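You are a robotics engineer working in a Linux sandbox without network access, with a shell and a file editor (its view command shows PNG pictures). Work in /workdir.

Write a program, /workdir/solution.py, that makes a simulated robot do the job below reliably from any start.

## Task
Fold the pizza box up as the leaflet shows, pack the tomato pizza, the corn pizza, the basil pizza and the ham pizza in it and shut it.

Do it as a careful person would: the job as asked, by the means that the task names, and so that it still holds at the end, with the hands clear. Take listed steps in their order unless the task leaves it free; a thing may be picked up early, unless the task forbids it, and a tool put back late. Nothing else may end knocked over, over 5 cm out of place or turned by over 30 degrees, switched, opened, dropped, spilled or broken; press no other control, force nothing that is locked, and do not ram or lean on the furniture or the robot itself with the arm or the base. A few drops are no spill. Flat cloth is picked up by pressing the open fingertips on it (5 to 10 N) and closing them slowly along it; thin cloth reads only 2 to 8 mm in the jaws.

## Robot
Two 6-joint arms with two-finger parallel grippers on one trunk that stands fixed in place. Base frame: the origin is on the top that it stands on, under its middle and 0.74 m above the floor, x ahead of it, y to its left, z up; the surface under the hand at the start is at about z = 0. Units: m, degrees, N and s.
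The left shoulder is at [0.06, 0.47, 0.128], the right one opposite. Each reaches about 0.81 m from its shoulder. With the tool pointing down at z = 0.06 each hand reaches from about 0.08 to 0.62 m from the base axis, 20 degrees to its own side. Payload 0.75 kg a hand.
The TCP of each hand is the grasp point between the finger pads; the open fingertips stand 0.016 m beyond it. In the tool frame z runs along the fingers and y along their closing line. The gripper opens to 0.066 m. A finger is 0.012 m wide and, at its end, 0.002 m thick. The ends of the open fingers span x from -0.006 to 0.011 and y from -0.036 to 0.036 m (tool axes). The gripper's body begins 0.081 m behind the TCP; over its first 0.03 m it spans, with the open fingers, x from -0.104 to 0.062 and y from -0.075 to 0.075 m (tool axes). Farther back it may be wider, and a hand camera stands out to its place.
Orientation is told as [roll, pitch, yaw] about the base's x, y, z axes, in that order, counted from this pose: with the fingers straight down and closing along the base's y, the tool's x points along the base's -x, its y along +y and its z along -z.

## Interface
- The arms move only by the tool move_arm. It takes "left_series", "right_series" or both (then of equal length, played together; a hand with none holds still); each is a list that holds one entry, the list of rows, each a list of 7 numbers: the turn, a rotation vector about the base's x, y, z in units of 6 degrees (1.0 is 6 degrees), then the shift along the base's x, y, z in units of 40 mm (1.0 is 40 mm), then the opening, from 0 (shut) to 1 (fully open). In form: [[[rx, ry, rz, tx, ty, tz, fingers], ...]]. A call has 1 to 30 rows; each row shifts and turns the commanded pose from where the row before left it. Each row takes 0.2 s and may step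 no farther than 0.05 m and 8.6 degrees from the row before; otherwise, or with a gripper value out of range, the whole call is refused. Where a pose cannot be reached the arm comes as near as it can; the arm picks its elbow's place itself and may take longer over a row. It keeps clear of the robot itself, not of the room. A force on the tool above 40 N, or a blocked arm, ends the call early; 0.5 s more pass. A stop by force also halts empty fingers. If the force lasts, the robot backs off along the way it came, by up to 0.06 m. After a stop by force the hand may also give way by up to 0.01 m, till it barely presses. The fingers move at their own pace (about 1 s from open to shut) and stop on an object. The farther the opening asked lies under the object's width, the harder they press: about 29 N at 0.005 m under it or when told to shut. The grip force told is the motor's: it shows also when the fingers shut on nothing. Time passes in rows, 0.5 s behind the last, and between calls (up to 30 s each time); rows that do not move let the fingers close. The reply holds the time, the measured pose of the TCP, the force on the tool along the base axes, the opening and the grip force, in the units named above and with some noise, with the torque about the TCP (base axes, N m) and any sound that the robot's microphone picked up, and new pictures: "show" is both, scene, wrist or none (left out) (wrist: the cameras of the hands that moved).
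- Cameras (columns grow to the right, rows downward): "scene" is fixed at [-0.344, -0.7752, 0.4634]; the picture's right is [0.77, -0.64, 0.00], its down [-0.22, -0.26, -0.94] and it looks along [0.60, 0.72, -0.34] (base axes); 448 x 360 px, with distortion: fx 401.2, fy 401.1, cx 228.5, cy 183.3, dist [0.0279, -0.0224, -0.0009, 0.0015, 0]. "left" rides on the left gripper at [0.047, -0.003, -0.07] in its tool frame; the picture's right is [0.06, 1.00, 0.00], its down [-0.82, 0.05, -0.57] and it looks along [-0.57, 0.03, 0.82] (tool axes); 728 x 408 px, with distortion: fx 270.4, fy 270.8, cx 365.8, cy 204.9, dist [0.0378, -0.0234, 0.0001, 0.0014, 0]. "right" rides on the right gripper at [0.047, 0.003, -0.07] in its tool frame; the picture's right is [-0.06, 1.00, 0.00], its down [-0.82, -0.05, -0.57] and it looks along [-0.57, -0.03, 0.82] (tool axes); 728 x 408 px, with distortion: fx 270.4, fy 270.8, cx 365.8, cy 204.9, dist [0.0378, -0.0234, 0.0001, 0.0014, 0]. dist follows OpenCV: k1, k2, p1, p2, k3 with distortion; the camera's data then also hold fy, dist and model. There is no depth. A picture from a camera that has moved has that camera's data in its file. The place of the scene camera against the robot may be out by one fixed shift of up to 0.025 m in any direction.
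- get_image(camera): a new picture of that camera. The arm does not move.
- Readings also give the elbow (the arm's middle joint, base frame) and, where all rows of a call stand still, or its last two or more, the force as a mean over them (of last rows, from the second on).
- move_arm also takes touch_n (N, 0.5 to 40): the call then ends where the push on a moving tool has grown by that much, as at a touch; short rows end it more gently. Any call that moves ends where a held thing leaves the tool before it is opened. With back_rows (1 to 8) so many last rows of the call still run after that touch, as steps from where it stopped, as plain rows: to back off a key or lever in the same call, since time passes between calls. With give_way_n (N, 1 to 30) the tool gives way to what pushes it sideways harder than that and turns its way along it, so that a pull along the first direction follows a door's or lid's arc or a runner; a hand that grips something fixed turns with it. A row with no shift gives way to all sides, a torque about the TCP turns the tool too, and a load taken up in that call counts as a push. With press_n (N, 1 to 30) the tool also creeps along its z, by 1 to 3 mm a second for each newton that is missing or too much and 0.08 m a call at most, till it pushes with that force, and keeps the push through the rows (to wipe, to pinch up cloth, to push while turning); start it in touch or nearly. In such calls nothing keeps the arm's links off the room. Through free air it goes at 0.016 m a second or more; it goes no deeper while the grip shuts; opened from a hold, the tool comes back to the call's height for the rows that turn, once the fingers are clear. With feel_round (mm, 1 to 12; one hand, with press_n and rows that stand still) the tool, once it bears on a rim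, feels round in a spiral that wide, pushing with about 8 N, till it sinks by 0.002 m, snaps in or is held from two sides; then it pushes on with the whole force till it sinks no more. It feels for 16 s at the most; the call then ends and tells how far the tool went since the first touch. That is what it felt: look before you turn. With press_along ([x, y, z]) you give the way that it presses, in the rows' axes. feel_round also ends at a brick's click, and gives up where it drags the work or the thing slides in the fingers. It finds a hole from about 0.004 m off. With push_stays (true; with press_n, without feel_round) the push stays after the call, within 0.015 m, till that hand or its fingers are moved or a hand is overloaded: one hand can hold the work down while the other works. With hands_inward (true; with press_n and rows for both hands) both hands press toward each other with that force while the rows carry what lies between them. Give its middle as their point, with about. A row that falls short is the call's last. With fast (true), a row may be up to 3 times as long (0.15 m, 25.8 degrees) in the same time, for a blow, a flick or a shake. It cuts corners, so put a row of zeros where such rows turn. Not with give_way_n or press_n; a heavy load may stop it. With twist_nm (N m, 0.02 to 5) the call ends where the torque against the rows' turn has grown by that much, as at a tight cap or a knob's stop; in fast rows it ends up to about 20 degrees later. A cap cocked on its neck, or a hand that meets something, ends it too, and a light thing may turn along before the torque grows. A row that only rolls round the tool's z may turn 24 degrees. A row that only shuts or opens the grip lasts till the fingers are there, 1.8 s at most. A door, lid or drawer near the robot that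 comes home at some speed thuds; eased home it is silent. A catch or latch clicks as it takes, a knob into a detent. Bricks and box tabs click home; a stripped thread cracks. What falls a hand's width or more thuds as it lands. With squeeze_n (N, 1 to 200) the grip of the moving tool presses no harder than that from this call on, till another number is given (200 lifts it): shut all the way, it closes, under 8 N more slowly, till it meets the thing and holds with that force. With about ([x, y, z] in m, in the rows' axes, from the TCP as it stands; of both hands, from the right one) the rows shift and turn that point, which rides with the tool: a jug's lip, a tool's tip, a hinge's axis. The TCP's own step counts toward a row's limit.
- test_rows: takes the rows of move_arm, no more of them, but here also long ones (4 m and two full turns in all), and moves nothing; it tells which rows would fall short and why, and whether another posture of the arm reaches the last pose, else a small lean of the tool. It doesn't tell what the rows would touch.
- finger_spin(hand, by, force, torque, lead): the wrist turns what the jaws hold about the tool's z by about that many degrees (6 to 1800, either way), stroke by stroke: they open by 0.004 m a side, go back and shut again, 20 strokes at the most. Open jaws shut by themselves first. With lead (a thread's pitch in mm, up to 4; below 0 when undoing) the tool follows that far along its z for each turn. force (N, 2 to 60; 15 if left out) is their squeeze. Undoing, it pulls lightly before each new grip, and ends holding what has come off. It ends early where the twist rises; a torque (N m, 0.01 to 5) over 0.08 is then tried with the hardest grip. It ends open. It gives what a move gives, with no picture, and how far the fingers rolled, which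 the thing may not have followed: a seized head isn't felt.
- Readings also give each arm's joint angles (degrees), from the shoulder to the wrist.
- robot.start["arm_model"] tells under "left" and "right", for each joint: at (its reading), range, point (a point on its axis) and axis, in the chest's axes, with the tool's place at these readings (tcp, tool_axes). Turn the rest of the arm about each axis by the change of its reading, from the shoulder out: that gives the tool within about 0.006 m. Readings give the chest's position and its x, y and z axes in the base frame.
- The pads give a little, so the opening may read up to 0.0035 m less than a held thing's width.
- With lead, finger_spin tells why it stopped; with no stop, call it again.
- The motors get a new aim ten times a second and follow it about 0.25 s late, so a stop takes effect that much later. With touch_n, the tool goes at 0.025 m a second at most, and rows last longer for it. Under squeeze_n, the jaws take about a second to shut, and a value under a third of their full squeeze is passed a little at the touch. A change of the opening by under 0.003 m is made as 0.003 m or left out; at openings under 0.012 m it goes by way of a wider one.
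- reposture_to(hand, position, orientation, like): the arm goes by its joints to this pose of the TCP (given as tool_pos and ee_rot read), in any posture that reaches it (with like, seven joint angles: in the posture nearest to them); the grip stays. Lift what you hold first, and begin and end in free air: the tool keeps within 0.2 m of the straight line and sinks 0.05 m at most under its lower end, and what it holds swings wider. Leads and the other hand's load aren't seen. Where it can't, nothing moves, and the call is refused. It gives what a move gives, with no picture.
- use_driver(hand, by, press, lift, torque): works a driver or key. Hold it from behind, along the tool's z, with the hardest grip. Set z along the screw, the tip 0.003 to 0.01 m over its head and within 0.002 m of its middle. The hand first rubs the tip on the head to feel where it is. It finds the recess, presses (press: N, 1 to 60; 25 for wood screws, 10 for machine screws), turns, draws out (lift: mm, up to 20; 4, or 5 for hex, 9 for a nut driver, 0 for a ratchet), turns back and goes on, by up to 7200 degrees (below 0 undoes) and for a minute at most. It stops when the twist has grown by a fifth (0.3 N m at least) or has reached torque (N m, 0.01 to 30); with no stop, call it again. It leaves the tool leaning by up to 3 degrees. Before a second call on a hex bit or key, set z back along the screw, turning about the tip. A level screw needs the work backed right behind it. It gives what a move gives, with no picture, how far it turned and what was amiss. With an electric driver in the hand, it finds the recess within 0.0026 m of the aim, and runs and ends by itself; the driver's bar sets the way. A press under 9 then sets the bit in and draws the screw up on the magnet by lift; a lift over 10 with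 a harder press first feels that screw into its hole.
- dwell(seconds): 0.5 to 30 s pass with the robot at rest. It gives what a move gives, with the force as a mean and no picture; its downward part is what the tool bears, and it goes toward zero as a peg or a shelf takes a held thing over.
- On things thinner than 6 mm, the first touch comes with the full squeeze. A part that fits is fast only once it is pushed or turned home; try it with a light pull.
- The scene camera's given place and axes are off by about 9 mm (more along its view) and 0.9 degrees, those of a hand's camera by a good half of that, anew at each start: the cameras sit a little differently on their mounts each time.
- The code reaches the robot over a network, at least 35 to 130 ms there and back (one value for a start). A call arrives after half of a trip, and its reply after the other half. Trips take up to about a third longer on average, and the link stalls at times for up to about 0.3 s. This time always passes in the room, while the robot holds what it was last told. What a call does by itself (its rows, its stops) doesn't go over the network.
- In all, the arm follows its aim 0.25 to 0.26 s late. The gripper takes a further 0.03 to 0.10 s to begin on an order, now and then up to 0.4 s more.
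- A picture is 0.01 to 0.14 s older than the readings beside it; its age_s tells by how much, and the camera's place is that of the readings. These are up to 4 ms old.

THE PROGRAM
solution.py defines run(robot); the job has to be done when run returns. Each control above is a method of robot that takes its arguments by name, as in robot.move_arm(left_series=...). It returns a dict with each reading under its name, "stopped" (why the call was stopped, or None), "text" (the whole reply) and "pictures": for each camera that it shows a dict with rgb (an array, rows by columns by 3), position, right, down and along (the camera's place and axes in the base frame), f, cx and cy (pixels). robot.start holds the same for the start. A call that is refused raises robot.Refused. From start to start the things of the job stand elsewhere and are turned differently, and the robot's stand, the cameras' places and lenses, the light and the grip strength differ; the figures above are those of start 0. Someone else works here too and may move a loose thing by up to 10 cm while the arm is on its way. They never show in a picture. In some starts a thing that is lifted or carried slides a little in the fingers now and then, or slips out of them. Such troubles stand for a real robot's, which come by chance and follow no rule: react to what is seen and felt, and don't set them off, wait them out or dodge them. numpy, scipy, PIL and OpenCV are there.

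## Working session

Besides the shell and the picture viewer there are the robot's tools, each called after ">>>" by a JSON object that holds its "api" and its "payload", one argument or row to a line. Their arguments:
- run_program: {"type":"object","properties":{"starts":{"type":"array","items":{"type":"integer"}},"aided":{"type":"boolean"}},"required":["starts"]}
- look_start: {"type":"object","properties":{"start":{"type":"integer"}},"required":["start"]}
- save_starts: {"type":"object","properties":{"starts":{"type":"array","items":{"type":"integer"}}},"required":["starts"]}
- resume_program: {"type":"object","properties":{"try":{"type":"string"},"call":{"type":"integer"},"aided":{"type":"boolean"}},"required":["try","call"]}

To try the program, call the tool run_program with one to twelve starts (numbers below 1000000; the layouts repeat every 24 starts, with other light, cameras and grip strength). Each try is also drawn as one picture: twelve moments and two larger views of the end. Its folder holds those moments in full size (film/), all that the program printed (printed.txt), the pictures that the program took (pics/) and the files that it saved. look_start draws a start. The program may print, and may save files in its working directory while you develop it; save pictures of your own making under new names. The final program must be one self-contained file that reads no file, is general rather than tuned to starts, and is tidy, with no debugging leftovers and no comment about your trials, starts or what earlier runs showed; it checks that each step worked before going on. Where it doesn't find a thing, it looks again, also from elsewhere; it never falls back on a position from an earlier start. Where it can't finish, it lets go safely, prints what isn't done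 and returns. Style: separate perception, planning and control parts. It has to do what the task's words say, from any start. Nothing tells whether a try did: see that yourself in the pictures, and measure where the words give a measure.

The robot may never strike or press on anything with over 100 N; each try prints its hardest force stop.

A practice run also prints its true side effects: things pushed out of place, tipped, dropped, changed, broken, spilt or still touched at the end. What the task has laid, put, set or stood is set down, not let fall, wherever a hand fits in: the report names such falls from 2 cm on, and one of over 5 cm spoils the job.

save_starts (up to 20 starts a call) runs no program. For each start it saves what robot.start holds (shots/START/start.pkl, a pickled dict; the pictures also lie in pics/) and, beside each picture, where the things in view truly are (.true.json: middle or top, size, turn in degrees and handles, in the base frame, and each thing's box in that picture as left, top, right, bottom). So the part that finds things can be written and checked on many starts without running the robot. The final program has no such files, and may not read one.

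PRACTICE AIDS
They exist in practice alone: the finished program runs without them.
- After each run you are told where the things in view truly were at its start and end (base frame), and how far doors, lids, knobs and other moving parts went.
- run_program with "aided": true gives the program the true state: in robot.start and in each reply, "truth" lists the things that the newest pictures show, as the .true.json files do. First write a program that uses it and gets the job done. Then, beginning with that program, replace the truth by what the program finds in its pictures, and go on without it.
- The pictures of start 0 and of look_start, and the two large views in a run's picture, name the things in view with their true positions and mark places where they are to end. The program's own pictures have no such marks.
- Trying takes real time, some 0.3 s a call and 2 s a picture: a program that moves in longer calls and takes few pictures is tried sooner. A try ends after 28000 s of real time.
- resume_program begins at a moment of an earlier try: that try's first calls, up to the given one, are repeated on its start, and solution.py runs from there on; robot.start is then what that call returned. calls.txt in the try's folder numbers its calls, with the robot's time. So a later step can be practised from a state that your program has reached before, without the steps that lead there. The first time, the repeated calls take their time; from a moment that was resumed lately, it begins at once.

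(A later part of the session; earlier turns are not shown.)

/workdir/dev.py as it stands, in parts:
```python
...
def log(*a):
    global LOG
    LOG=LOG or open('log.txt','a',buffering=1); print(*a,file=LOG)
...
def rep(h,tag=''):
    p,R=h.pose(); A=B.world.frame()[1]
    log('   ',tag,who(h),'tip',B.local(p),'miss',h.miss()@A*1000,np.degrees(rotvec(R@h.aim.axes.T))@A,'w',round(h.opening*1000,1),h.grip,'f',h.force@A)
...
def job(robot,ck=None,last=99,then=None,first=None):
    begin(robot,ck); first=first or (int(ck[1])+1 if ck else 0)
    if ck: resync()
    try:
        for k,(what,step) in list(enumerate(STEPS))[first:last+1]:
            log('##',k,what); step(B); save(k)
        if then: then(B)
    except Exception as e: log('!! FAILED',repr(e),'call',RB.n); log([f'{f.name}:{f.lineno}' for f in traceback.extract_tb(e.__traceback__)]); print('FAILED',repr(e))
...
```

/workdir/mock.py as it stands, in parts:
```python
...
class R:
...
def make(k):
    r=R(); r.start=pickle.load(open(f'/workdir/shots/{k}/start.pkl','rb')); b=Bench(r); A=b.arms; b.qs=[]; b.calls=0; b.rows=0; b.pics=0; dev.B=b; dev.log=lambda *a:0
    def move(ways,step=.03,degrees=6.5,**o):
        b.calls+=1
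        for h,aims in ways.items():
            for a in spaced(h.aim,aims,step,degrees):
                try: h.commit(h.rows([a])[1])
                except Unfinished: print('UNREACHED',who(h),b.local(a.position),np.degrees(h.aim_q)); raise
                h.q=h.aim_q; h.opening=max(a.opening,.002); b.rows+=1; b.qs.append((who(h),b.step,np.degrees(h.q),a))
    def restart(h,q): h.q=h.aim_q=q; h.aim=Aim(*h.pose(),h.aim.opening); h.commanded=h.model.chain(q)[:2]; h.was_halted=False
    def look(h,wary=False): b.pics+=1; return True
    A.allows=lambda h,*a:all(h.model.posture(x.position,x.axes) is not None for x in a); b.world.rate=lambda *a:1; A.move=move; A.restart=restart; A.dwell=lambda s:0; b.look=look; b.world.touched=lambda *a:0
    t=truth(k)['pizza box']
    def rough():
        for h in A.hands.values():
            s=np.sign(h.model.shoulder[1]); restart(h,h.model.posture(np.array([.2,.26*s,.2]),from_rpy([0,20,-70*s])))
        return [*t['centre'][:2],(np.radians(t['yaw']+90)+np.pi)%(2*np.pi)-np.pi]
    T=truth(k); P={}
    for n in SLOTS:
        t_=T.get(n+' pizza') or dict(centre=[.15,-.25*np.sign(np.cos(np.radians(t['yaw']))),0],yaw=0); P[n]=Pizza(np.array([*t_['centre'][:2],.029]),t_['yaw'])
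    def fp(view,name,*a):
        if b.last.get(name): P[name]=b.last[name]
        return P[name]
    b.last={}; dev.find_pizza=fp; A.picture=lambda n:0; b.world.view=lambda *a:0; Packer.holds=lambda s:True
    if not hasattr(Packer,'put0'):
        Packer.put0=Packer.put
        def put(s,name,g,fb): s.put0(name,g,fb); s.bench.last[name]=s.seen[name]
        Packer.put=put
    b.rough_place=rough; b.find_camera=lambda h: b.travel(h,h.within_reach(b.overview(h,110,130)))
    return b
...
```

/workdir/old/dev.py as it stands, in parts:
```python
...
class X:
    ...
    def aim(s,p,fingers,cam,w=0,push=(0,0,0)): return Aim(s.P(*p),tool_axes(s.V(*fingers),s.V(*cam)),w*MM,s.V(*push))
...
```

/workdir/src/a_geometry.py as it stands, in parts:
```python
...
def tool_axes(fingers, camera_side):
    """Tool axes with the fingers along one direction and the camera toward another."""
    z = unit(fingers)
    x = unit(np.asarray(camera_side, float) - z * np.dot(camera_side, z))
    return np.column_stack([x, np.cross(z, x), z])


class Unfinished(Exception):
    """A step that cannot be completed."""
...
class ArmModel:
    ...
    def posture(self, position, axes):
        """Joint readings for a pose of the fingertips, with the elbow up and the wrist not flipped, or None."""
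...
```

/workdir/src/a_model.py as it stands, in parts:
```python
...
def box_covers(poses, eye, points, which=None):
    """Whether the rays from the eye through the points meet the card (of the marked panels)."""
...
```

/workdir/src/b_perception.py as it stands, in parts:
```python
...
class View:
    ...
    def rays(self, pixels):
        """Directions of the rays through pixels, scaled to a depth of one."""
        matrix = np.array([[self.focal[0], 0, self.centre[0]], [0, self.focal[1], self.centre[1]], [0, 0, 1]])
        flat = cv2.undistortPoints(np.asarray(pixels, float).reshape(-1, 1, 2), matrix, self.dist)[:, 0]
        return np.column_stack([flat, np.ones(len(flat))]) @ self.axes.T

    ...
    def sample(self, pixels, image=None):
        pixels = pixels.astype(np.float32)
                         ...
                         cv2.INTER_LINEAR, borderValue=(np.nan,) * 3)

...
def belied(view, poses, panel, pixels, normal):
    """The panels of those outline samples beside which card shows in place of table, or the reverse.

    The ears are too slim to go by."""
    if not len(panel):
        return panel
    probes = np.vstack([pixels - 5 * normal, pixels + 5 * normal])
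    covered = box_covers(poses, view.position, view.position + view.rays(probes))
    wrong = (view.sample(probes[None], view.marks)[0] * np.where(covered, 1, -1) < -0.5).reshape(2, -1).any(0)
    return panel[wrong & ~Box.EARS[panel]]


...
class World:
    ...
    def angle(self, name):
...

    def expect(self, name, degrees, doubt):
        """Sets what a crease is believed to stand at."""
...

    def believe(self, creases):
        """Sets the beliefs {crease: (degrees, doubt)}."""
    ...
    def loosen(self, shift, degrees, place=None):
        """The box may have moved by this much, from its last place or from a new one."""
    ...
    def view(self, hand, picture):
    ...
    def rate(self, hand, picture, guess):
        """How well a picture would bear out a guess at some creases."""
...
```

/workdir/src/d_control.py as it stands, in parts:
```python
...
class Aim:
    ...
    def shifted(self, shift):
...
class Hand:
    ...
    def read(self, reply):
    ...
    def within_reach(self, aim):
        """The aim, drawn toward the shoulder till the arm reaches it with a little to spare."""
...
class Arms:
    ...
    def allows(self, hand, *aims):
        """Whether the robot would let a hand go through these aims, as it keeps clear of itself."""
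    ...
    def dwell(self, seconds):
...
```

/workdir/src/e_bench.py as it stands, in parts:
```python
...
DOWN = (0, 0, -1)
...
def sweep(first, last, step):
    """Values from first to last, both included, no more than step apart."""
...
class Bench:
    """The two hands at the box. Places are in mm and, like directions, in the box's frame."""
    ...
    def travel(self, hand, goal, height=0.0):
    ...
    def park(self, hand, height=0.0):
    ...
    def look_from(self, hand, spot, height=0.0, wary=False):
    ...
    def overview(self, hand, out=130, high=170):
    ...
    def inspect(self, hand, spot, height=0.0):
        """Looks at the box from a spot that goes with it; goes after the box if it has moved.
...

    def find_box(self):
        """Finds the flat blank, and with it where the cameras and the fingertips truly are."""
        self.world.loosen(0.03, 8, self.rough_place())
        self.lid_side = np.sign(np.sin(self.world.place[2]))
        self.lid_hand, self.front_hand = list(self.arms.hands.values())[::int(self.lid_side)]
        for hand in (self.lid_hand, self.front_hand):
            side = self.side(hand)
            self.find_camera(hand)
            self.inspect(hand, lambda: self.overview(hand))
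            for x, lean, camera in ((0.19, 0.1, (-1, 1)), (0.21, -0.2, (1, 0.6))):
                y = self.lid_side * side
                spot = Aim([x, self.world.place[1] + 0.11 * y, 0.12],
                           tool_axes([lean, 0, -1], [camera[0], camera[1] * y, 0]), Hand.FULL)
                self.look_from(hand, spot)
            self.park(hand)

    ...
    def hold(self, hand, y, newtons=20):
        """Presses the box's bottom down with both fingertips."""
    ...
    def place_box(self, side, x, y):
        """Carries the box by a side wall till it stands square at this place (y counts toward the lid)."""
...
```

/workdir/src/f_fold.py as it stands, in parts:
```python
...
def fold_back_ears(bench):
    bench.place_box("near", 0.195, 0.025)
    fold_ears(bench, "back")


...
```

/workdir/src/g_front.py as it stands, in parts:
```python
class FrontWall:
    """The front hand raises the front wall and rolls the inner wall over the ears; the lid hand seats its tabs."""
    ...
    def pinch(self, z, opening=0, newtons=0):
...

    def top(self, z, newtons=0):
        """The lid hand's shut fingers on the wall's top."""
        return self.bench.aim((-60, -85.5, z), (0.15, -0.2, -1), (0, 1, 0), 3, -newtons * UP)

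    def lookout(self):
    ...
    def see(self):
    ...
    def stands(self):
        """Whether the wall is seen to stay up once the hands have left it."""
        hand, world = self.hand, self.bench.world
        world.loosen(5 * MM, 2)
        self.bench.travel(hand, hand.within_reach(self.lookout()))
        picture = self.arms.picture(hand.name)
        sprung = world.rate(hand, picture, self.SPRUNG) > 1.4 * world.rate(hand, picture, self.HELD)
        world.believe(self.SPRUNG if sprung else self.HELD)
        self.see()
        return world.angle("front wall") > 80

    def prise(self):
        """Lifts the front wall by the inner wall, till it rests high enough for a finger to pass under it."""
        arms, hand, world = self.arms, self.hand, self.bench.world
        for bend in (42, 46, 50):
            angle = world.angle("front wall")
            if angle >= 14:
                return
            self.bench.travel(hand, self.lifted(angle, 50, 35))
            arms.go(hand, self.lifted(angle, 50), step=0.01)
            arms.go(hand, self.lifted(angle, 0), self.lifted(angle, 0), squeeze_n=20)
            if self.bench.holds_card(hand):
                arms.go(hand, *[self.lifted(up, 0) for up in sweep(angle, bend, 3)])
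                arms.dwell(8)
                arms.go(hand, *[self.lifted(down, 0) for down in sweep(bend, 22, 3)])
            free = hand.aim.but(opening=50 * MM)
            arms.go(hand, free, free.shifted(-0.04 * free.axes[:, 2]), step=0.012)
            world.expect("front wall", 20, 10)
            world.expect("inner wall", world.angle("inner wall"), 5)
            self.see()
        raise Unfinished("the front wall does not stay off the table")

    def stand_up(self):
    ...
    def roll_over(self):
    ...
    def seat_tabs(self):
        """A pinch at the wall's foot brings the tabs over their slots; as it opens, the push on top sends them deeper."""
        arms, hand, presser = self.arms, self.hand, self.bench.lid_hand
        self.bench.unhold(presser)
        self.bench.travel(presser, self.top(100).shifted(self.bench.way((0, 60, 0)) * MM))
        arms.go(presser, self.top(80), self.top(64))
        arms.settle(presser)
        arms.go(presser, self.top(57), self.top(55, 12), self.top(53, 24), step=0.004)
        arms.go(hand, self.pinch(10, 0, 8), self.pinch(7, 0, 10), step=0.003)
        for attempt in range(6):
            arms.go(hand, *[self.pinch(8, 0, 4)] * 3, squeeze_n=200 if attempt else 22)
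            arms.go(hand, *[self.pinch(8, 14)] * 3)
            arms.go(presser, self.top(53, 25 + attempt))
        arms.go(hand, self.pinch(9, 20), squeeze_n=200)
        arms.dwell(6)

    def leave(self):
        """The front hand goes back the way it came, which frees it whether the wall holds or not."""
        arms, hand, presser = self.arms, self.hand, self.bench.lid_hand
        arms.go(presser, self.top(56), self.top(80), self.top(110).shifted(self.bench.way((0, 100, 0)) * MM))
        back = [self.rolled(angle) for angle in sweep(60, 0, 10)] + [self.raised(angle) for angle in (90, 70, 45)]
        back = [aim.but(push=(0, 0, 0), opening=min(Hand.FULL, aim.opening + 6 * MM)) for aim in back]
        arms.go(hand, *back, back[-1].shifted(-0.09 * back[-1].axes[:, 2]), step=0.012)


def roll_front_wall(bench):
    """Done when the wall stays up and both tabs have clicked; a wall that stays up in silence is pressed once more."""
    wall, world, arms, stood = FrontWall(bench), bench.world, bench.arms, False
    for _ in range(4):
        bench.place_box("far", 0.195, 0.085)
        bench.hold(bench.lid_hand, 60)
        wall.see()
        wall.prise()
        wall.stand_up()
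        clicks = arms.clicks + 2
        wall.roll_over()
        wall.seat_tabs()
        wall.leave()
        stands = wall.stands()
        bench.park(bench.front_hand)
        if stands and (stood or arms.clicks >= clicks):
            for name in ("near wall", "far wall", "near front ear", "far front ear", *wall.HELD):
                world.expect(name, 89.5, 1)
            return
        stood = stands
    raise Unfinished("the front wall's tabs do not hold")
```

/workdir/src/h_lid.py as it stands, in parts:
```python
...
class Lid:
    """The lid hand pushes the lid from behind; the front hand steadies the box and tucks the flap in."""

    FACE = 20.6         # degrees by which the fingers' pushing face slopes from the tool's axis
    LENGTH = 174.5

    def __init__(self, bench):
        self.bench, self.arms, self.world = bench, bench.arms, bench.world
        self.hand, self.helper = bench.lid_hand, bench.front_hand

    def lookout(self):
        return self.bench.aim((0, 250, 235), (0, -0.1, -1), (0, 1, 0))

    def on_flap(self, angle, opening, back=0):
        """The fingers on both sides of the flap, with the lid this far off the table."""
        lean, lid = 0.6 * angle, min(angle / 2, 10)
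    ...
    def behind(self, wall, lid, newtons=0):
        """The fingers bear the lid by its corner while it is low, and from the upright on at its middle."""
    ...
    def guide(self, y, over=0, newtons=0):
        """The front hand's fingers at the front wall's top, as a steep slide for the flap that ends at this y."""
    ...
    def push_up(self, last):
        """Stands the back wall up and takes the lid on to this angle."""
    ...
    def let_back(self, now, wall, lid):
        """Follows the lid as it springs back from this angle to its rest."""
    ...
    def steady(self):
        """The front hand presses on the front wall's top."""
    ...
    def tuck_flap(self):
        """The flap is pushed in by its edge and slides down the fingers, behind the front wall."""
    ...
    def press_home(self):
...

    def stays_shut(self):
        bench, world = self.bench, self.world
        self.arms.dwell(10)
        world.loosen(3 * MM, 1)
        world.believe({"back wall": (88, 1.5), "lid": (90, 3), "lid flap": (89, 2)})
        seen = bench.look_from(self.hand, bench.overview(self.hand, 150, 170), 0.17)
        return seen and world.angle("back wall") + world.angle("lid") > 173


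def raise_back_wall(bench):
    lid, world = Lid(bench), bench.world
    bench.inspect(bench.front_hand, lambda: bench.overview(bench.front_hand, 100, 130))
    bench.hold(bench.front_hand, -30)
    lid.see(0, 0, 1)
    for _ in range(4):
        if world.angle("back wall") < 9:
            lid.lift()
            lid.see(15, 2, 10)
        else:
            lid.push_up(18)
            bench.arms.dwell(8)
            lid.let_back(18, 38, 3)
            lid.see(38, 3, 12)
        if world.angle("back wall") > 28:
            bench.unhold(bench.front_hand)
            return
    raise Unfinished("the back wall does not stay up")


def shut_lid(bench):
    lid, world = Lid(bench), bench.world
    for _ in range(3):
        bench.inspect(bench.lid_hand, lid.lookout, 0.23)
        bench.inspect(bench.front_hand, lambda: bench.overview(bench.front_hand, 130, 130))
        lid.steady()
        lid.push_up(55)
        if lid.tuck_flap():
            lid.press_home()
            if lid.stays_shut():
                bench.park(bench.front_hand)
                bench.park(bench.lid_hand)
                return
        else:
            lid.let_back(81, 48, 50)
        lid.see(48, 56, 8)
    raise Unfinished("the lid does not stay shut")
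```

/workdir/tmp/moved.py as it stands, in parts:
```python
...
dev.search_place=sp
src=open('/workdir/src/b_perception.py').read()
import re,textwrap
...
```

View /workdir/tmp/a.png

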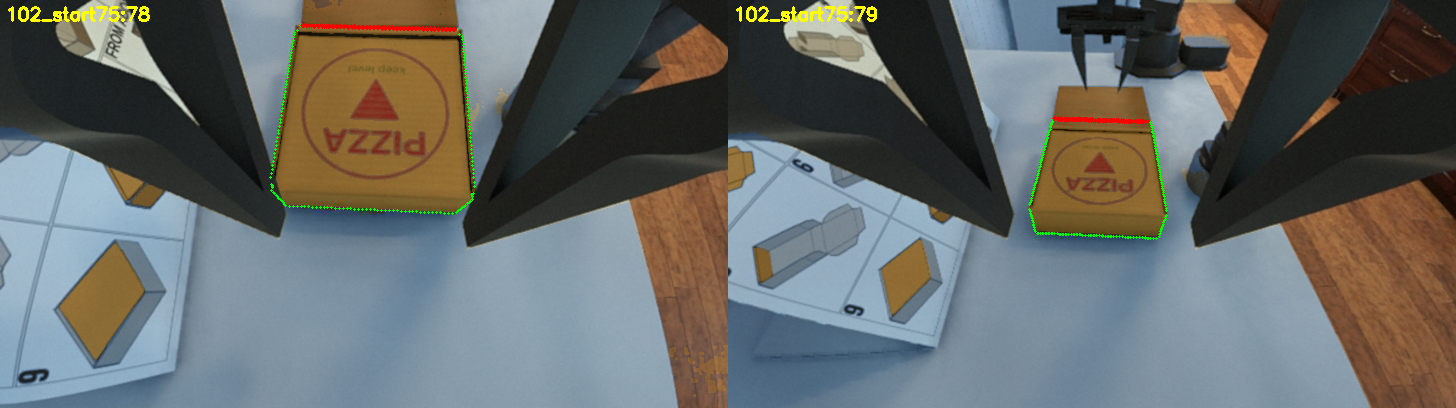

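```bash
cd /workdir && python3 - <<'E'
def sub(f,a,b):
    s=open(f).read(); assert s.count(a)==1,(f,a,s.count(a)); open(f,'w').write(s.replace(a,b))
f='src/b_perception.py'
sub(f,'''    The ears are too slim to go by."""''','''    The ears are too slim to go by, and the board, well beyond the mast from the lid, may look like card."""''')
sub(f,'''    covered = box_covers(poses, view.position, view.position + view.rays(probes))
    wrong = (view.sample(probes[None], view.marks)[0] * np.where(covered, 1, -1) < -0.5).reshape(2, -1).any(0)
''','''    rays, lid_side = view.rays(probes), np.sign(poses[0][0][1, 1])
    covered = box_covers(poses, view.position, view.position + rays)
    board = (view.position[1] - rays[:, 1] * view.position[2] / np.minimum(rays[:, 2], -1e-6)) * lid_side < -0.1
    wrong = (view.sample(probes[None], view.marks)[0] * np.where(covered, 1, board - 1) < -0.5).reshape(2, -1).any(0)
''')
f='src/e_bench.py'
sub(f,'''    def find_box(self):''','''    def judge(self, hand, spot, likely, other, height=0.0):
        """Of two guesses at some creases believes the likely one, unless a look clearly favours the other."""
        world = self.world
        self.travel(hand, hand.within_reach(spot), height)
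        picture = self.arms.picture(hand.name)
        kept = 1.4 * world.rate(hand, picture, likely) >= world.rate(hand, picture, other)
        world.believe(likely if kept else other)
        return kept

    def find_box(self):''')
f='src/g_front.py'
s=open(f).read(); a=s.index('        hand, world = self.hand, self.bench.world\n        world.loosen(5'); b=s.index('    def prise(')
s=s[:a]+'''        self.bench.world.loosen(5 * MM, 2)
        self.bench.judge(self.hand, self.lookout(), self.HELD, self.SPRUNG)
        self.see()
        self.bench.park(self.hand)
        return self.bench.world.angle("front wall") > 80

'''+s[b:]
a=s.index('def roll_front_wall(')
s=s[:a]+'''def roll_front_wall(bench):
    """Done when the wall stays up and both tabs have clicked; a wall that stays up in silence is pressed once more."""
    wall, world = FrontWall(bench), bench.world
    for attempt in range(4):
        if world.angle("front wall") > 40 and wall.stands() and (bench.arms.clicks >= 2 or attempt > 1):
            for name in ("near wall", "far wall", "near front ear", "far front ear", *wall.HELD):
                world.expect(name, 89.5, 1)
            return
        bench.place_box("far", 0.195, 0.085)
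        bench.hold(bench.lid_hand, 60)
        wall.see()
        wall.prise()
        wall.stand_up()
        world.believe(wall.SPRUNG)
        wall.roll_over()
        wall.seat_tabs()
        wall.leave()
    raise Unfinished("the front wall's tabs do not hold")
'''
open(f,'w').write(s)
f='src/f_fold.py'
s=open(f).read().replace('place_box("near", 0.195, 0.025)','place_box("far", 0.195, 0.025)'); open(f,'w').write(s)
f='src/h_lid.py'
sub(f,'''    LENGTH = 174.5
''','''    LENGTH = 174.5
    SHUT = {"back wall": (88, 1.5), "lid": (91, 3), "lid flap": (88, 2)}
    SPRUNG = {"back wall": (48, 8), "lid": (56, 5), "lid flap": (80, 5)}
''')
s=open(f).read(); a=s.index('    def stays_shut('); b=s.index('def raise_back_wall(')
s=s[:a]+'''    def stays_shut(self):
        """Whether the lid is seen to lie level, once it has had the time to spring back."""
        bench, world = self.bench, self.world
        self.arms.dwell(10)
        world.loosen(4 * MM, 1.5)
        if bench.judge(self.hand, self.lookout(), self.SHUT, self.SPRUNG, 0.23):
            for hand in (self.hand, self.helper):
                if bench.look_from(hand, bench.overview(hand, 150, 170), 0.17):
                    return world.angle("back wall") + world.angle("lid") > 173
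        return False


'''+s[b:]
a=s.index('def shut_lid(')
s=s[:a]+'''def shut_lid(bench):
    lid, world = Lid(bench), bench.world
    for _ in range(3):
        if world.angle("lid") > 40 and lid.stays_shut():
            bench.park(bench.front_hand)
            bench.park(bench.lid_hand)
            return
        bench.inspect(bench.lid_hand, lid.lookout, 0.23)
        bench.inspect(bench.front_hand, lambda: bench.overview(bench.front_hand, 130, 130))
        lid.steady()
        lid.push_up(55)
        world.believe(lid.SPRUNG)
        if lid.tuck_flap():
            lid.press_home()
        else:
            lid.let_back(81, 48, 50)
    raise Unfinished("the lid does not stay shut")
'''
open(f,'w').write(s)
sub('mock.py',"b.world.rate=lambda *a:1;","b.world.rate=lambda *a:1; A.clicks=2;")
E
python3 mock.py | tail -3; python3 tmp/marks.py 102_start75:78 102_start75:79 102_start72:78 102_start93:28;  python3 tmp/choose.py 098_start12:35 097_start12:33 097_start19:37 097_start8:35
cat > solution.py <<'E'
import sys; sys.path.insert(0,'/workdir')
import dev; from dev import *
def run(robot):
    b=Bench(robot); A=b.arms; b.world.loosen(0,0,[.195,.085,np.pi/2]); b.lid_side=1; b.lid_hand,b.front_hand=L,F=A.hands['left'],A.hands['right']; w=FrontWall(b); dz=.07*UP
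    post=lambda h,a:h.model.posture(a.position,a.axes)
    A.restart(L,post(L,w.top(100).shifted(dz+[0,.15,0])))
    for z,op in ((9,20),(20,10)):
        A.restart(F,post(F,w.pinch(z,op).shifted(dz)))
        for dy,zz in ((0,55),(0,64),(0,80),(15,70),(30,80),(30,90),(60,100)):
            dev.log(z,(dy,zz),[int(A.allows(L,w.top(zz).shifted(dz+[0,dy*MM,0]+np.array([x,0,0])*MM))) for x in (-12,-6,0,6,12,18,24)],[int(A.allows(L,w.top(zz).shifted(dz+[0,(dy-x)*MM,0]))) for x in (6,12,18)])
    A.restart(F,post(F,Aim([.24,-.3,.25],tool_axes(DOWN,[-.3,-1,0]),.066)))
    for zz in (55,80): dev.log('mast',zz,[int(A.allows(L,w.top(zz).shifted([-x*MM,0,0]))) for x in (12,24,30,36,42,50)])
E
```

```text
102_start75:78 search15:28 [True bad 0] -> True 
102_start75:79 search34:0 [True bad 0] -> True lid=67/93
102_start72:78 search16:9 [False bad 40] search34:9 [False bad 40] search130:9 -> False 
102_start93:28 search25:12 [False bad 37] search37:12 [False bad 36] search130:12 [False bad 36] -> False iw=72/80
098_start12:35 [89, 92, 87] ['held True 156 89 90 89', 'sprung True 151 65 18 80']
097_start12:33 [49, 0, 78] ['held True 70 86 90 89', 'sprung True 144 48 11 74']
097_start19:37 [50, 2, 81] ['held True 78 87 90 89', 'sprung True 173 47 10 74']
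097_start8:35 [44, 28, 67] ['held True 48 84 90 89', 'sprung True 156 43 12 76']
```

>>> {"api": "run_program", "payload": {
  "starts": [0]
}}

```text
start 0: the program ran to its end; ended at 14 s after 156 calls; force stops 0; side effects: none; picture: runs/103_start0/film.png
truly, at the start (base frame, m): pizza box middle [0.188, 0.071, 0.002], turned 29.0 degrees; tomato pizza middle [0.112, -0.203, 0.021], turned -85.0 degrees; pizza box inside top [0.187, 0.072, 0.003], turned 29.0 degrees; corn pizza middle [0.115, -0.297, 0.021], turned -2.0 degrees; basil pizza middle [0.219, -0.292, 0.021], turned 94.0 degrees; ham pizza middle [0.215, -0.198, 0.021], turned 179.0 degrees; pizza box right lid wing middle [0.164, 0.322, 0.002], turned to 0.0 degrees (shut 90.0, open 0.0); wooden serving board middle [0.165, -0.247, 0.006], turned -88.0 degrees; pizza box right back ear middle [0.229, 0.227, 0.002], turned to 0.0 degrees (shut 90.0, open 0.0); leaflet middle [0.462, 0.102, 0.133], turned -88.0 degrees
truly, at the end (base frame, m): pizza box middle [0.188, 0.071, 0.002], turned 29.0 degrees; tomato pizza middle [0.112, -0.203, 0.021], turned -85.0 degrees; pizza box inside top [0.187, 0.072, 0.003], turned 29.0 degrees; corn pizza middle [0.115, -0.297, 0.021], turned -2.0 degrees; basil pizza middle [0.219, -0.292, 0.021], turned 94.0 degrees; ham pizza middle [0.215, -0.198, 0.021], turned 179.0 degrees; pizza box back wall middle [0.131, 0.173, 0.002], turned to -0.0 degrees (shut 90.0, open 0.0); pizza box right back ear middle [0.229, 0.227, 0.002], turned to 0.0 degrees (shut 90.0, open 0.0); pizza box lid middle [0.077, 0.27, 0.002], turned to 0.0 degrees (shut 90.0, open 0.0); pizza box left side middle [0.09, 0.016, 0.002], turned to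 0.0 degrees (shut 90.0, open 0.0); pizza box right side middle [0.285, 0.125, 0.002], turned to 0.0 degrees (shut 90.0, open 0.0); pizza box left lid wing middle [-0.014, 0.224, 0.002], turned to 0.0 degrees (shut 90.0, open 0.0); pizza box right lid wing middle [0.164, 0.322, 0.002], turned to 0.0 degrees (shut 90.0, open 0.0); wooden serving board middle [0.165, -0.247, 0.006], turned -88.0 degrees; pizza box front wall middle [0.245, -0.031, 0.002], turned to -0.0 degrees (shut 90.0, open 0.0); pizza box left front ear middle [0.148, -0.086, 0.002], turned to -0.0 degrees (shut 90.0, open 0.0)
truly, parts that move: pizza box right lid wing turns from 90 (shut) to 0 (open) degrees: 0 at the start, 0 to 0 on the way, 0 at the end; pizza box right back ear turns from 90 (shut) to 0 (open) degrees: 0 at the start, 0 to 0 on the way, 0 at the end; pizza box back wall turns from 90 (shut) to 0 (open) degrees: -0 at the start, -0 to -0 on the way, -0 at the end; pizza box lid turns from 90 (shut) to 0 (open) degrees: 0 at the start, 0 to 0 on the way, 0 at the end; pizza box left side turns from 90 (shut) to 0 (open) degrees: 0 at the start, 0 to 0 on the way, 0 at the end; pizza box right side turns from 90 (shut) to 0 (open) degrees: 0 at the start, 0 to 0 on the way, 0 at the end; pizza box left lid wing turns from 90 (shut) to 0 (open) degrees: 0 at the start, 0 to 0 on the way, 0 at the end; pizza box front wall turns from 90 (shut) to 0 (open) degrees: -0 at the start, -0 to -0 on the way, -0 at the end
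```

```bash
cd /workdir && cut -c1-200 runs/103_start0/log.txt
```

```text
9 (0, 55) [1, 1, 1, 1, 1, 1, 0] [1, 1, 1]
9 (0, 64) [1, 1, 1, 1, 1, 1, 0] [1, 1, 1]
9 (0, 80) [1, 1, 1, 1, 1, 1, 0] [1, 1, 1]
9 (15, 70) [1, 1, 1, 1, 1, 1, 1] [1, 1, 1]
9 (30, 80) [1, 1, 1, 1, 1, 1, 1] [1, 1, 1]
9 (30, 90) [1, 1, 1, 1, 1, 1, 1] [1, 1, 1]
9 (60, 100) [1, 1, 1, 1, 1, 1, 1] [1, 1, 1]
20 (0, 55) [1, 1, 1, 1, 1, 1, 1] [1, 1, 1]
20 (0, 64) [1, 1, 1, 1, 1, 1, 1] [1, 1, 1]
20 (0, 80) [1, 1, 1, 1, 1, 1, 0] [1, 1, 1]
20 (15, 70) [1, 1, 1, 1, 1, 1, 1] [1, 1, 1]
20 (30, 80) [1, 1, 1, 1, 1, 1, 1] [1, 1, 1]
20 (30, 90) [1, 1, 1, 1, 1, 1, 1] [1, 1, 1]
20 (60, 100) [1, 1, 1, 1, 1, 1, 1] [1, 1, 1]
mast 55 [1, 1, 1, 1, 0, 0]
mast 80 [1, 1, 1, 1, 1, 0]
```

```bash
cd /workdir && python3 - <<'E'
def sub(f,a,b):
    s=open(f).read(); assert s.count(a)==1,(f,a,s.count(a)); open(f,'w').write(s.replace(a,b))
f='src/g_front.py'
sub(f,'(0.15, -0.2, -1)','(0.22, -0.2, -1)')
sub(f,'''    def top(self, z, newtons=0):
        """The lid hand's shut fingers on the wall's top."""
        return self.bench.aim((-60, -85.5, z),''','''    def top(self, z, newtons=0, back=0):
        """The lid hand's shut fingers on the wall's top; they lean to keep clear of the other hand."""
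        return self.bench.aim((-60, back - 85.5, z),''')
sub(f,'self.top(100).shifted(self.bench.way((0, 60, 0)) * MM))','self.top(100, back=60))')
sub(f,'arms.go(presser, self.top(80), self.top(64))','arms.go(presser, self.top(78, back=15), self.top(64))')
sub(f,'self.top(56), self.top(80), self.top(110).shifted(self.bench.way((0, 100, 0)) * MM))','self.top(56), self.top(78, back=15), self.top(110, back=100))')
E
python3 mock.py | tail -3
cat > solution.py <<'E'
import sys; sys.path.insert(0,'/workdir')
import dev; from dev import *
T=Lid.tuck_flap; n=[0]
def tuck(s):
    n[0]+=1
    if n[0]>1: return T(s)
    s.arms.go(s.helper,s.guide(-81),s.guide(-81,7),s.guide(-135,30)); s.arms.go(s.hand,*[s.behind(90,l) for l in sweep(55,81,2)]); rep(s.hand,'forced'); return False
Lid.tuck_flap=tuck
def run(robot): dev.job(robot,("102_start75",8))
E
grep "checkpoint 8" runs/102_start75/log.txt
```

```text
== checkpoint 8 call 670
```

>>> {"api": "resume_program", "payload": {
  "try": "102_start75",
  "call": 670,
  "aided": true
}}

```text
start 75: the program ran to its end; ended at 1645 s after 59 calls; force stops 0; side effects: none; picture: runs/104_start75/film.png
truly, at the start (base frame, m): pizza box middle [0.203, 0.104, 0.002], turned 10.0 degrees; tomato pizza middle [0.141, -0.17, 0.021], turned -85.0 degrees; pizza box inside top [0.203, 0.106, 0.003], turned 10.0 degrees; corn pizza middle [0.144, -0.264, 0.021], turned -2.0 degrees; basil pizza middle [0.248, -0.26, 0.021], turned 94.0 degrees; ham pizza middle [0.245, -0.166, 0.021], turned 179.0 degrees; leaflet middle [0.474, 0.061, 0.133], turned -84.0 degrees; pizza box right front ear middle [0.334, 0.009, 0.002], turned to -0.0 degrees (shut 90.0, open 0.0); pizza box right side middle [0.313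, 0.124, 0.002], turned to 0.0 degrees (shut 90.0, open 0.0); pizza box front wall middle [0.224, -0.011, 0.002], turned to -0.0 degrees (shut 90.0, open 0.0); pizza box wall top middle [0.229, -0.039, 0.002], turned to -0.0 degrees (shut 90.0, open 0.0); pizza box inner wall middle [0.234, -0.066, 0.002], turned to 0.0 degrees (shut 90.0, open 0.0); pizza box right back ear middle [0.292, 0.239, 0.002], turned to 0.0 degrees (shut 90.0, open 0.0); pizza box left front ear middle [0.115, -0.032, 0.002], turned to -0.0 degrees (shut 90.0, open 0.0); pizza box back wall middle [0.182, 0.219, 0.002], turned to -0.0 degrees (shut 90.0, open 0.0); pizza box left side middle [0.093, 0.084, 0.002], turned to 0.0 degrees (shut 90.0, open 0.0)
truly, at the end (base frame, m): wooden serving board middle [0.194, -0.215, 0.006], turned -88.0 degrees; pizza box back wall middle [0.194, 0.111, 0.027], turned to 88.1 degrees (shut 90.0, open 0.0); pizza box wall top middle [0.194, -0.07, 0.051], turned to 91.4 degrees (shut 90.0, open 0.0); pizza box left back ear middle [0.136, 0.107, 0.027], turned to 89.5 degrees (shut 90.0, open 0.0); pizza box front wall middle [0.194, -0.074, 0.027], turned to 89.4 degrees (shut 90.0, open 0.0); pizza box inner wall middle [0.194, -0.066, 0.027], turned to 87.8 degrees (shut 90.0, open 0.0); pizza box lid middle [0.194, 0.025, 0.048], turned to 94.1 degrees (shut 90.0, open 0.0); pizza box right lid wing middle [0.276, 0.022, 0.029], turned to 89.9 degrees (shut 90.0, open 0.0); leaflet middle [0.474, 0.061, 0.133], turned -84.0 degrees; pizza box right side middle [0.281, 0.018, 0.027], turned to 89.6 degrees (shut 90.0, open 0.0); pizza box left lid wing middle [0.112, 0.023, 0.029], turned to 89.0 degrees (shut 90.0, open 0.0); pizza box left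 side middle [0.107, 0.019, 0.027], turned to 89.6 degrees (shut 90.0, open 0.0)
truly, parts that move: pizza box right front ear turns from 90 (shut) to 0 (open) degrees: -0 at the start, -69.8 to 152.3 on the way, 89.6 at the end; pizza box right side turns from 90 (shut) to 0 (open) degrees: 0 at the start, 0 to 158.3 on the way, 89.6 at the end; pizza box front wall turns from 90 (shut) to 0 (open) degrees: -0 at the start, -0.2 to 91.2 on the way, 89.4 at the end; pizza box wall top turns from 90 (shut) to 0 (open) degrees: -0 at the start, -0.2 to 94.5 on the way, 91.4 at the end; pizza box inner wall turns from 90 (shut) to 0 (open) degrees: 0 at the start, -0.1 to 142.2 on the way, 87.8 at the end; pizza box right back ear turns from 90 (shut) to 0 (open) degrees: 0 at the start, -69.7 to 152.9 on the way, 89.2 at the end; pizza box left front ear turns from 90 (shut) to 0 (open) degrees: -0 at the start, -61.3 to 152.7 on the way, 89.6 at the end; pizza box back wall turns from 90 (shut) to 0 (open) degrees: -0 at the start, -1.6 to 90.5 on the way, 88.1 at the end
```

```bash
cd /workdir && cut -c1-170 runs/104*/log.txt
```

```text
resync {} [0.9 0. ] unseen ['near wing', 'far back ear', 'far wing']
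## 9 shut the lid
 look 0 c677 L  [193  23] 0 err [1 0 0] 0 FW=88 wt=89/92 iw=90 BW=42 lid=8 lf=82/80 nw=90 nfe=90 nbe=89 fw=89 
 look 1 c681 F  [193  23] 0 err [1 0 0] 0 FW=88 wt=89/92 iw=90 lid=8 lf=82/80 nw=90 nwg=88 fw=89 fwg=90 
    forced L tip [ 1.2  4.4 75.3] miss [ 1.2 -3.4  9. ] [-1.4 -0.4  0.1] w 50.0 0.1 f [ 0.1  5.7 11.1]
    rate False -100 88
    rate True 132 88
 look 2 c696 L  [193  16] 0 err [1 2 0] -0 FW=88 wt=89/92 iw=90 lid=40 lf=76 nw=90 nwg=88 fw=89 fwg=90 
 look 3 c698 F  [193  17] 0 err [1 1 0] 0 FW=88 wt=89/92 iw=90 lid=40 lf=76 nw=90 nwg=88 fw=89 fwg=90 
 look 4 c712 F  [192  16] 0 err [2 2 0] 0 FW=88 wt=89/92 iw=90 BW=88 lid=73 lf=96/92 nw=90 nwg=88 fw=89 fwg=90 
    rate True 152 88
    rate True 206 88
 look 5 c727 L  [192  21] 0 err [ 2 -3  0] 0 FW=88 wt=89/91 iw=90 BW=88 lid=91/94 lf=88/86 nbe=89 fw=89 fwg=90 
== checkpoint 9 call 729
```

```bash
cd /workdir && python3 - <<'E'
def sub(f,a,b):
    s=open(f).read(); assert s.count(a)==1,(f,a,s.count(a)); open(f,'w').write(s.replace(a,b))
f='src/e_bench.py'
sub(f,'''likely, other, height=0.0):
        """Of two guesses at some creases believes the likely one, unless a look clearly favours the other."""''','''likely, other, odds, height=0.0):
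        """Of two guesses at some creases believes the likely one, unless a look favours the other by these odds."""''')
sub(f,'kept = 1.4 *','kept = odds *')
sub('src/g_front.py','self.HELD, self.SPRUNG)','self.HELD, self.SPRUNG, 1.4)')
sub('src/h_lid.py','self.SHUT, self.SPRUNG, 0.23)','self.SHUT, self.SPRUNG, 3, 0.23)')
E
for d in runs/098_* runs/100_* runs/102_*; do echo -n "$(basename $d | cut -c10-):$(grep -c '^ pizza' $d/log.txt)/$(grep -c 'holds False' $d/log.txt) "; done; echo; grep -h "^ pizza" runs/10[02]_*/log.txt | awk '{for(i=1;i<=NF;i++) if($i=="score") print $(i+1)}' | sort -n | head -5 | tr '\n' ' '; grep -h "^ pizza.*None" runs/10[02]_*/log.txt; python3 sm.py 102 81 | sed -n 6p | cut -c1-400; cat build.py
```

```text
1:0/0 12:0/0 14:8/0 18:12/0 19:9/0 2:10/0 23:8/0 4:9/0 5:0/0 7:8/0 49:8/0 53:8/0 54:9/0 58:9/0 61:9/0 64:0/0 65:8/0 66:8/0 70:0/0 64:0/0 70:8/0 72:12/0 75:9/0 81:8/0 82:0/0 87:10/0 93:8/0 
1.37 1.41 1.44 1.44 1.45  pizza 71 c647 ham None
 pizza 73 c660 ham None
#4 c262: @31(193,84,0) FW=21 iw=81/74 click click
import glob
head='''"""Folds the pizza box as its leaflet shows, packs the four pizzas and shuts the lid.

Perception lays a model of the blank on the hand cameras' pictures, and so keeps track of the box,
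of its creases and of where the fingertips truly are. Planning states each step as aims for the
fingertips in the box's frame. Control turns the aims into rows for the arms' soft joints.
"""
'''
open('/workdir/solution.py','w').write(head+''.join(open(f).read() for f in sorted(glob.glob('/workdir/src/*.py'))))
```

```bash
cd /workdir && ls && wc -l src/*.py && python3 mock.py && cat build.py && cat dev.py
```

```text
__pycache__
build.py
dev.py
exp.py
lg.sh
lib0.py
main.py
margins.py
mock.py
mont.py
off.py
old
pics
runs
shots
sm.py
solution.py
src
start0
tmp
vis0.py
  146 src/a_geometry.py
  106 src/a_model.py
  419 src/b_perception.py
   65 src/c_pizza.py
  247 src/d_control.py
  246 src/e_bench.py
  227 src/f_fold.py
  148 src/g_front.py
  158 src/h_lid.py
  148 src/i_pack.py
   32 src/z_run.py
 1942 total
import glob
head='''"""Folds the pizza box as its leaflet shows, packs the four pizzas and shuts the lid.

Perception lays a model of the blank on the hand cameras' pictures, and so keeps track of the box,
of its creases and of where the fingertips truly are. Planning states each step as aims for the
fingertips in the box's frame. Control turns the aims into rows for the arms' soft joints.
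"""
'''
open('/workdir/solution.py','w').write(head+''.join(open(f).read() for f in sorted(glob.glob('/workdir/src/*.py'))))
"""development harness (not part of the solution)"""
import pickle,glob,os,sys,time,traceback
for _f in sorted(glob.glob('/workdir/src/*.py')): exec(compile(open(_f).read(),_f,'exec'))
np.set_printoptions(suppress=True,linewidth=200,precision=1)
LOG=None; B=None; RB=None; K=[0]; VERB=set(); FAILS=[0]
def log(*a):
    global LOG
    LOG=LOG or open('log.txt','a',buffering=1); print(*a,file=LOG)
class Counting:
    def __init__(s,robot,n=0): s.r=robot; s.n=n; s.start=robot.start; s.Refused=robot.Refused; s.truth={}; s.fresh={}; s.see(robot.start)
    def see(s,r):
        if r.get('pictures'):
            s.fresh={t['name'].replace('pizza box ',''):t for t in r.get('truth') or []}; s.truth.update(s.fresh)
    def __getattr__(s,k):
        def f(**kw):
            r=getattr(s.r,k)(**kw); s.n+=1; s.see(r)
            odd=[l for l in r['text'].split('\n') if not l.startswith(('left_','right_','time','chest','left joints','right joints','taken'))]
            if not r.get('stopped'): odd=[l for l in odd if not l.startswith('stops so far')]
            odd=' | '.join(odd).replace('; the commanded pose is now the measured one','')
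            if odd and 'left the tool' not in odd and (k!='test_rows' or 'short' in odd): log('  [call %d]'%s.n,odd[:260])
            return r
        return f
def nm(k):
    a,b=('far','near') if B.lid_side>0 else ('near','far')
    return k.replace('right',a).replace('left',b).replace(' side',' wall').replace('lid wing','wing')
def short(n): return ''.join(w[0] for w in n.split()) if n not in('lid','far wing','near wing','front wall','back wall') else {'lid':'lid','far wing':'fwg','near wing':'nwg','front wall':'FW','back wall':'BW'}[n]
def tangles(): return {nm(k):round(t['now']) for k,t in RB.fresh.items() if 'now' in t}
def boxerr():
    b=RB.fresh.get('pizza box')
    return '' if not b else f"err {(B.local(np.array(b['centre']))-[0,0,2]).round().astype(int)} {(b['yaw']+90-np.degrees(B.world.state[26])+180)%360-180:.0f}"+(f" TILT {b['tilt']}" if b['tilt'] else '')
def show(pic,name,tag,view=None):
    im=np.ascontiguousarray(pic['rgb'][...,::-1]).copy()
    if view is not None:
        try:
            for p in box_edges(view,B.world.frame(),B.world.angles)[2]: cv2.circle(im,tuple(np.round(p).astype(int)),1,(0,0,255),-1)
        except Exception: pass
    if name!='scene': im=im[::-1,::-1].copy()
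    cv2.putText(im,f'{K[0]} {tag}',(5,20),0,.6,(0,255,255),2); cv2.imwrite(f's{K[0]:03d}.jpg',im); K[0]+=1
def who(h): return 'F' if h is B.front_hand else 'L'
def rep(h,tag=''):
    p,R=h.pose(); A=B.world.frame()[1]
    log('   ',tag,who(h),'tip',B.local(p),'miss',h.miss()@A*1000,np.degrees(rotvec(R@h.aim.axes.T))@A,'w',round(h.opening*1000,1),h.grip,'f',h.force@A)
def snap(h,tag='',only=''):
    name=h if isinstance(h,str) else h.name; pic=B.arms.picture(name); show(pic,name,tag)
    log('   snap',K[0]-1,tag,' '.join(f'{short(n)}={v}' for n,v in tangles().items() if v),boxerr()); return pic
_observe=World.observe
def observe(w,hand,pic,wary=False):
    if w is not B.world: r=_observe(w,hand,pic,wary); log('    rate',r,w.merit,round(w.angle('front wall'))); return r
    pickle.dump((w,hand.name,pic,RB.fresh,B.lid_side),open(f'look{K[0]:03d}.pkl','wb')); t=time.time(); r=_observe(w,hand,pic,wary); t=time.time()-t
    show(pic,hand.name,'ok' if r else 'FAIL',w.view(hand,pic)); T=tangles()
    log(f' look {K[0]-1} c{RB.n}',who(hand),'' if r else 'FAIL',(w.state[24:26]*1000).round().astype(int),round(np.degrees(w.state[26]*B.lid_side)-90),boxerr(),
        ' '.join(f"{short(n)}={round(w.angle(n))}"+(f'/{T[n]}' if n in T and abs(T[n]-w.angle(n))>1.5 else '') for n in Box.NAMES if n in T and (abs(T[n])>1 or abs(w.angle(n))>1.5)),f'{t:.1f}s' if t>3 else '')
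    FAILS[0]+=not r
    if FAILS[0]>4: raise RuntimeError('too many failed looks')
    return r
World.observe=observe
_fm=fit_mount
def fit_mount(shots):
    m,q=_fm(shots); log(' mount',(m[0]-shots[0][0].position)*1000,np.degrees(rotvec(m[1]@shots[0][0].axes.T)),round(q,2)); return m,q
_sp=search_place
def search_place(view,place,angles,radius,degrees,*a):
    r=_sp(view,place,angles,radius,degrees,*a)
    if degrees>40: log(' search',r[0]*[1000,1000,57.3],round(r[1],1))
    return r
_touched=World.touched
def touched(w,h,lever,height):
    z=h.pose()[0][2]; _touched(w,h,lever,height); log('    touch dz',round((h.pose()[0][2]-z)*1000,1))
World.touched=touched
def traced(cls,name):
    f=getattr(cls,name)
    def g(s,*a,**k):
        r=f(s,*a,**k)
        if 'stroke' in VERB or name=='close': rep(s.hand,f'{name} d={s.inset:.0f} slip={s.slip():.0f} end={s.last_opening():.0f}')
        return r
    setattr(cls,name,g)
for _n in ('set_down','draw_up','close'): traced(Stroke,_n)
def save(name):
    B.arms.robot=None; pickle.dump((B,RB.n,RB.truth),open(f'ck_{name}.pkl','wb')); B.arms.robot=RB; log('== checkpoint',name,'call',RB.n)
def begin(robot,ck=None):
    global B,RB
    if ck:
        B,n,T=pickle.load(open(glob.glob(f'/workdir/runs/{ck[0]}/ck_{ck[1]}.pkl')[0],'rb')); RB=B.arms.robot=Counting(robot,n); RB.truth={**T,**RB.truth}
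    else: RB=Counting(robot); B=Bench(RB)
    return B
def resync():
    T={}
    for c in ('scene','left','right'): B.arms.picture(c); T.update(RB.fresh)
    A={nm(k):t['now'] for k,t in T.items() if 'now' in t}; b=T['pizza box']; odd={n:(round(B.world.angle(n)),round(v)) for n,v in A.items() if abs(B.world.angle(n)-v)>4}
    for n in odd: B.world.expect(n,A[n],2)
    e=np.array(b['centre'][:2])-B.world.place[:2]; log('resync',odd,e*1000,'unseen',[n for n in Box.NAMES[1:] if n not in A])
    if np.abs(e).max()>.006: B.world.loosen(.006,2,[*b['centre'][:2],(np.radians(b['yaw']+90)+np.pi)%(2*np.pi)-np.pi])
    for h in B.arms.hands.values(): h.read(RB.r.start); h.was_halted=True
def job(robot,ck=None,last=99,then=None,first=None):
    begin(robot,ck); first=first or (int(ck[1])+1 if ck else 0)
    if ck: resync()
    try:
        for k,(what,step) in list(enumerate(STEPS))[first:last+1]:
            log('##',k,what); step(B); save(k)
        if then: then(B)
    except Exception as e: log('!! FAILED',repr(e),'call',RB.n); log([f'{f.name}:{f.lineno}' for f in traceback.extract_tb(e.__traceback__)]); print('FAILED',repr(e))
def watched(cls,names,cam=lambda s:B.lid_hand):
    for name in names:
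        def mk(f,name):
            def g(s,*a,**k):
                r=f(s,*a,**k); rep(B.front_hand,name); 
                if name in('seat_tabs','leave'): rep(B.lid_hand,name)
                snap(cam(s),name); return r
            return g
        setattr(cls,name,mk(getattr(cls,name),name))
_fp=find_pizza
def find_pizza(view,name,middle,reach):
    p=_fp(view,name,middle,reach)
    if reach<.13:
        t=RB.fresh.get(name+' pizza'); im=view.rgb.clip(0,255).astype(np.uint8); pickle.dump((view,name,middle,t),open(f'pz{K[0]:03d}.pkl','wb'))
        if p:
            c=p.middle+np.array([[1,1,0],[1,-1,0],[-1,-1,0],[-1,1,0]])*.028@turn(UP,p.heading).T; cv2.polylines(im,[np.round(view.project(c)).astype(np.int32)],True,(0,255,255),1)
        show({'rgb':im},'h',name)
        log(f' pizza {K[0]-1} c{RB.n}',name,None if p is None else (f"at {B.local(p.middle).round()} score {fit_square(view,*p)[0]:.2f}"+('' if not t else f" err {((p.middle-t['centre']-[0,0,.008])*1000).round()} {(p.heading-t['yaw']+45)%90-45:.0f} tilt {t['tilt']}")))
    return p
_holds=Packer.holds
def holds(s):
    r=_holds(s)
    if not r or 'holds' in VERB: rep(s.hand,f'holds {r}')
    return r
Packer.holds=holds

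def full(robot):
    """the real run(), with logs"""
    global STEPS,RB
    RB=Counting(robot); t0=time.time(); init=Bench.__init__
    def note(s,r): global B; init(s,r); B=s
    Bench.__init__=note
    def wrap(k,what,step):
        def f(b):
            FAILS[0]=-8; log('##',k,what,'call',RB.n,'t',round(time.time()-t0))
            try: step(b)
            except Exception as e: log('!! FAILED',repr(e),'call',RB.n,[f'{f.name}:{f.lineno}' for f in traceback.extract_tb(e.__traceback__)][1:]); raise
            save(k)
        return f
    STEPS=[(w,wrap(k,w,s)) for k,(w,s) in enumerate(STEPS)]
    try: run_job(RB)
    except Exception as e: print('CRASH',repr(e))
    B.arms.robot=RB; log('end call',RB.n,'t',round(time.time()-t0)); snap('scene','end')
run_job=run
```

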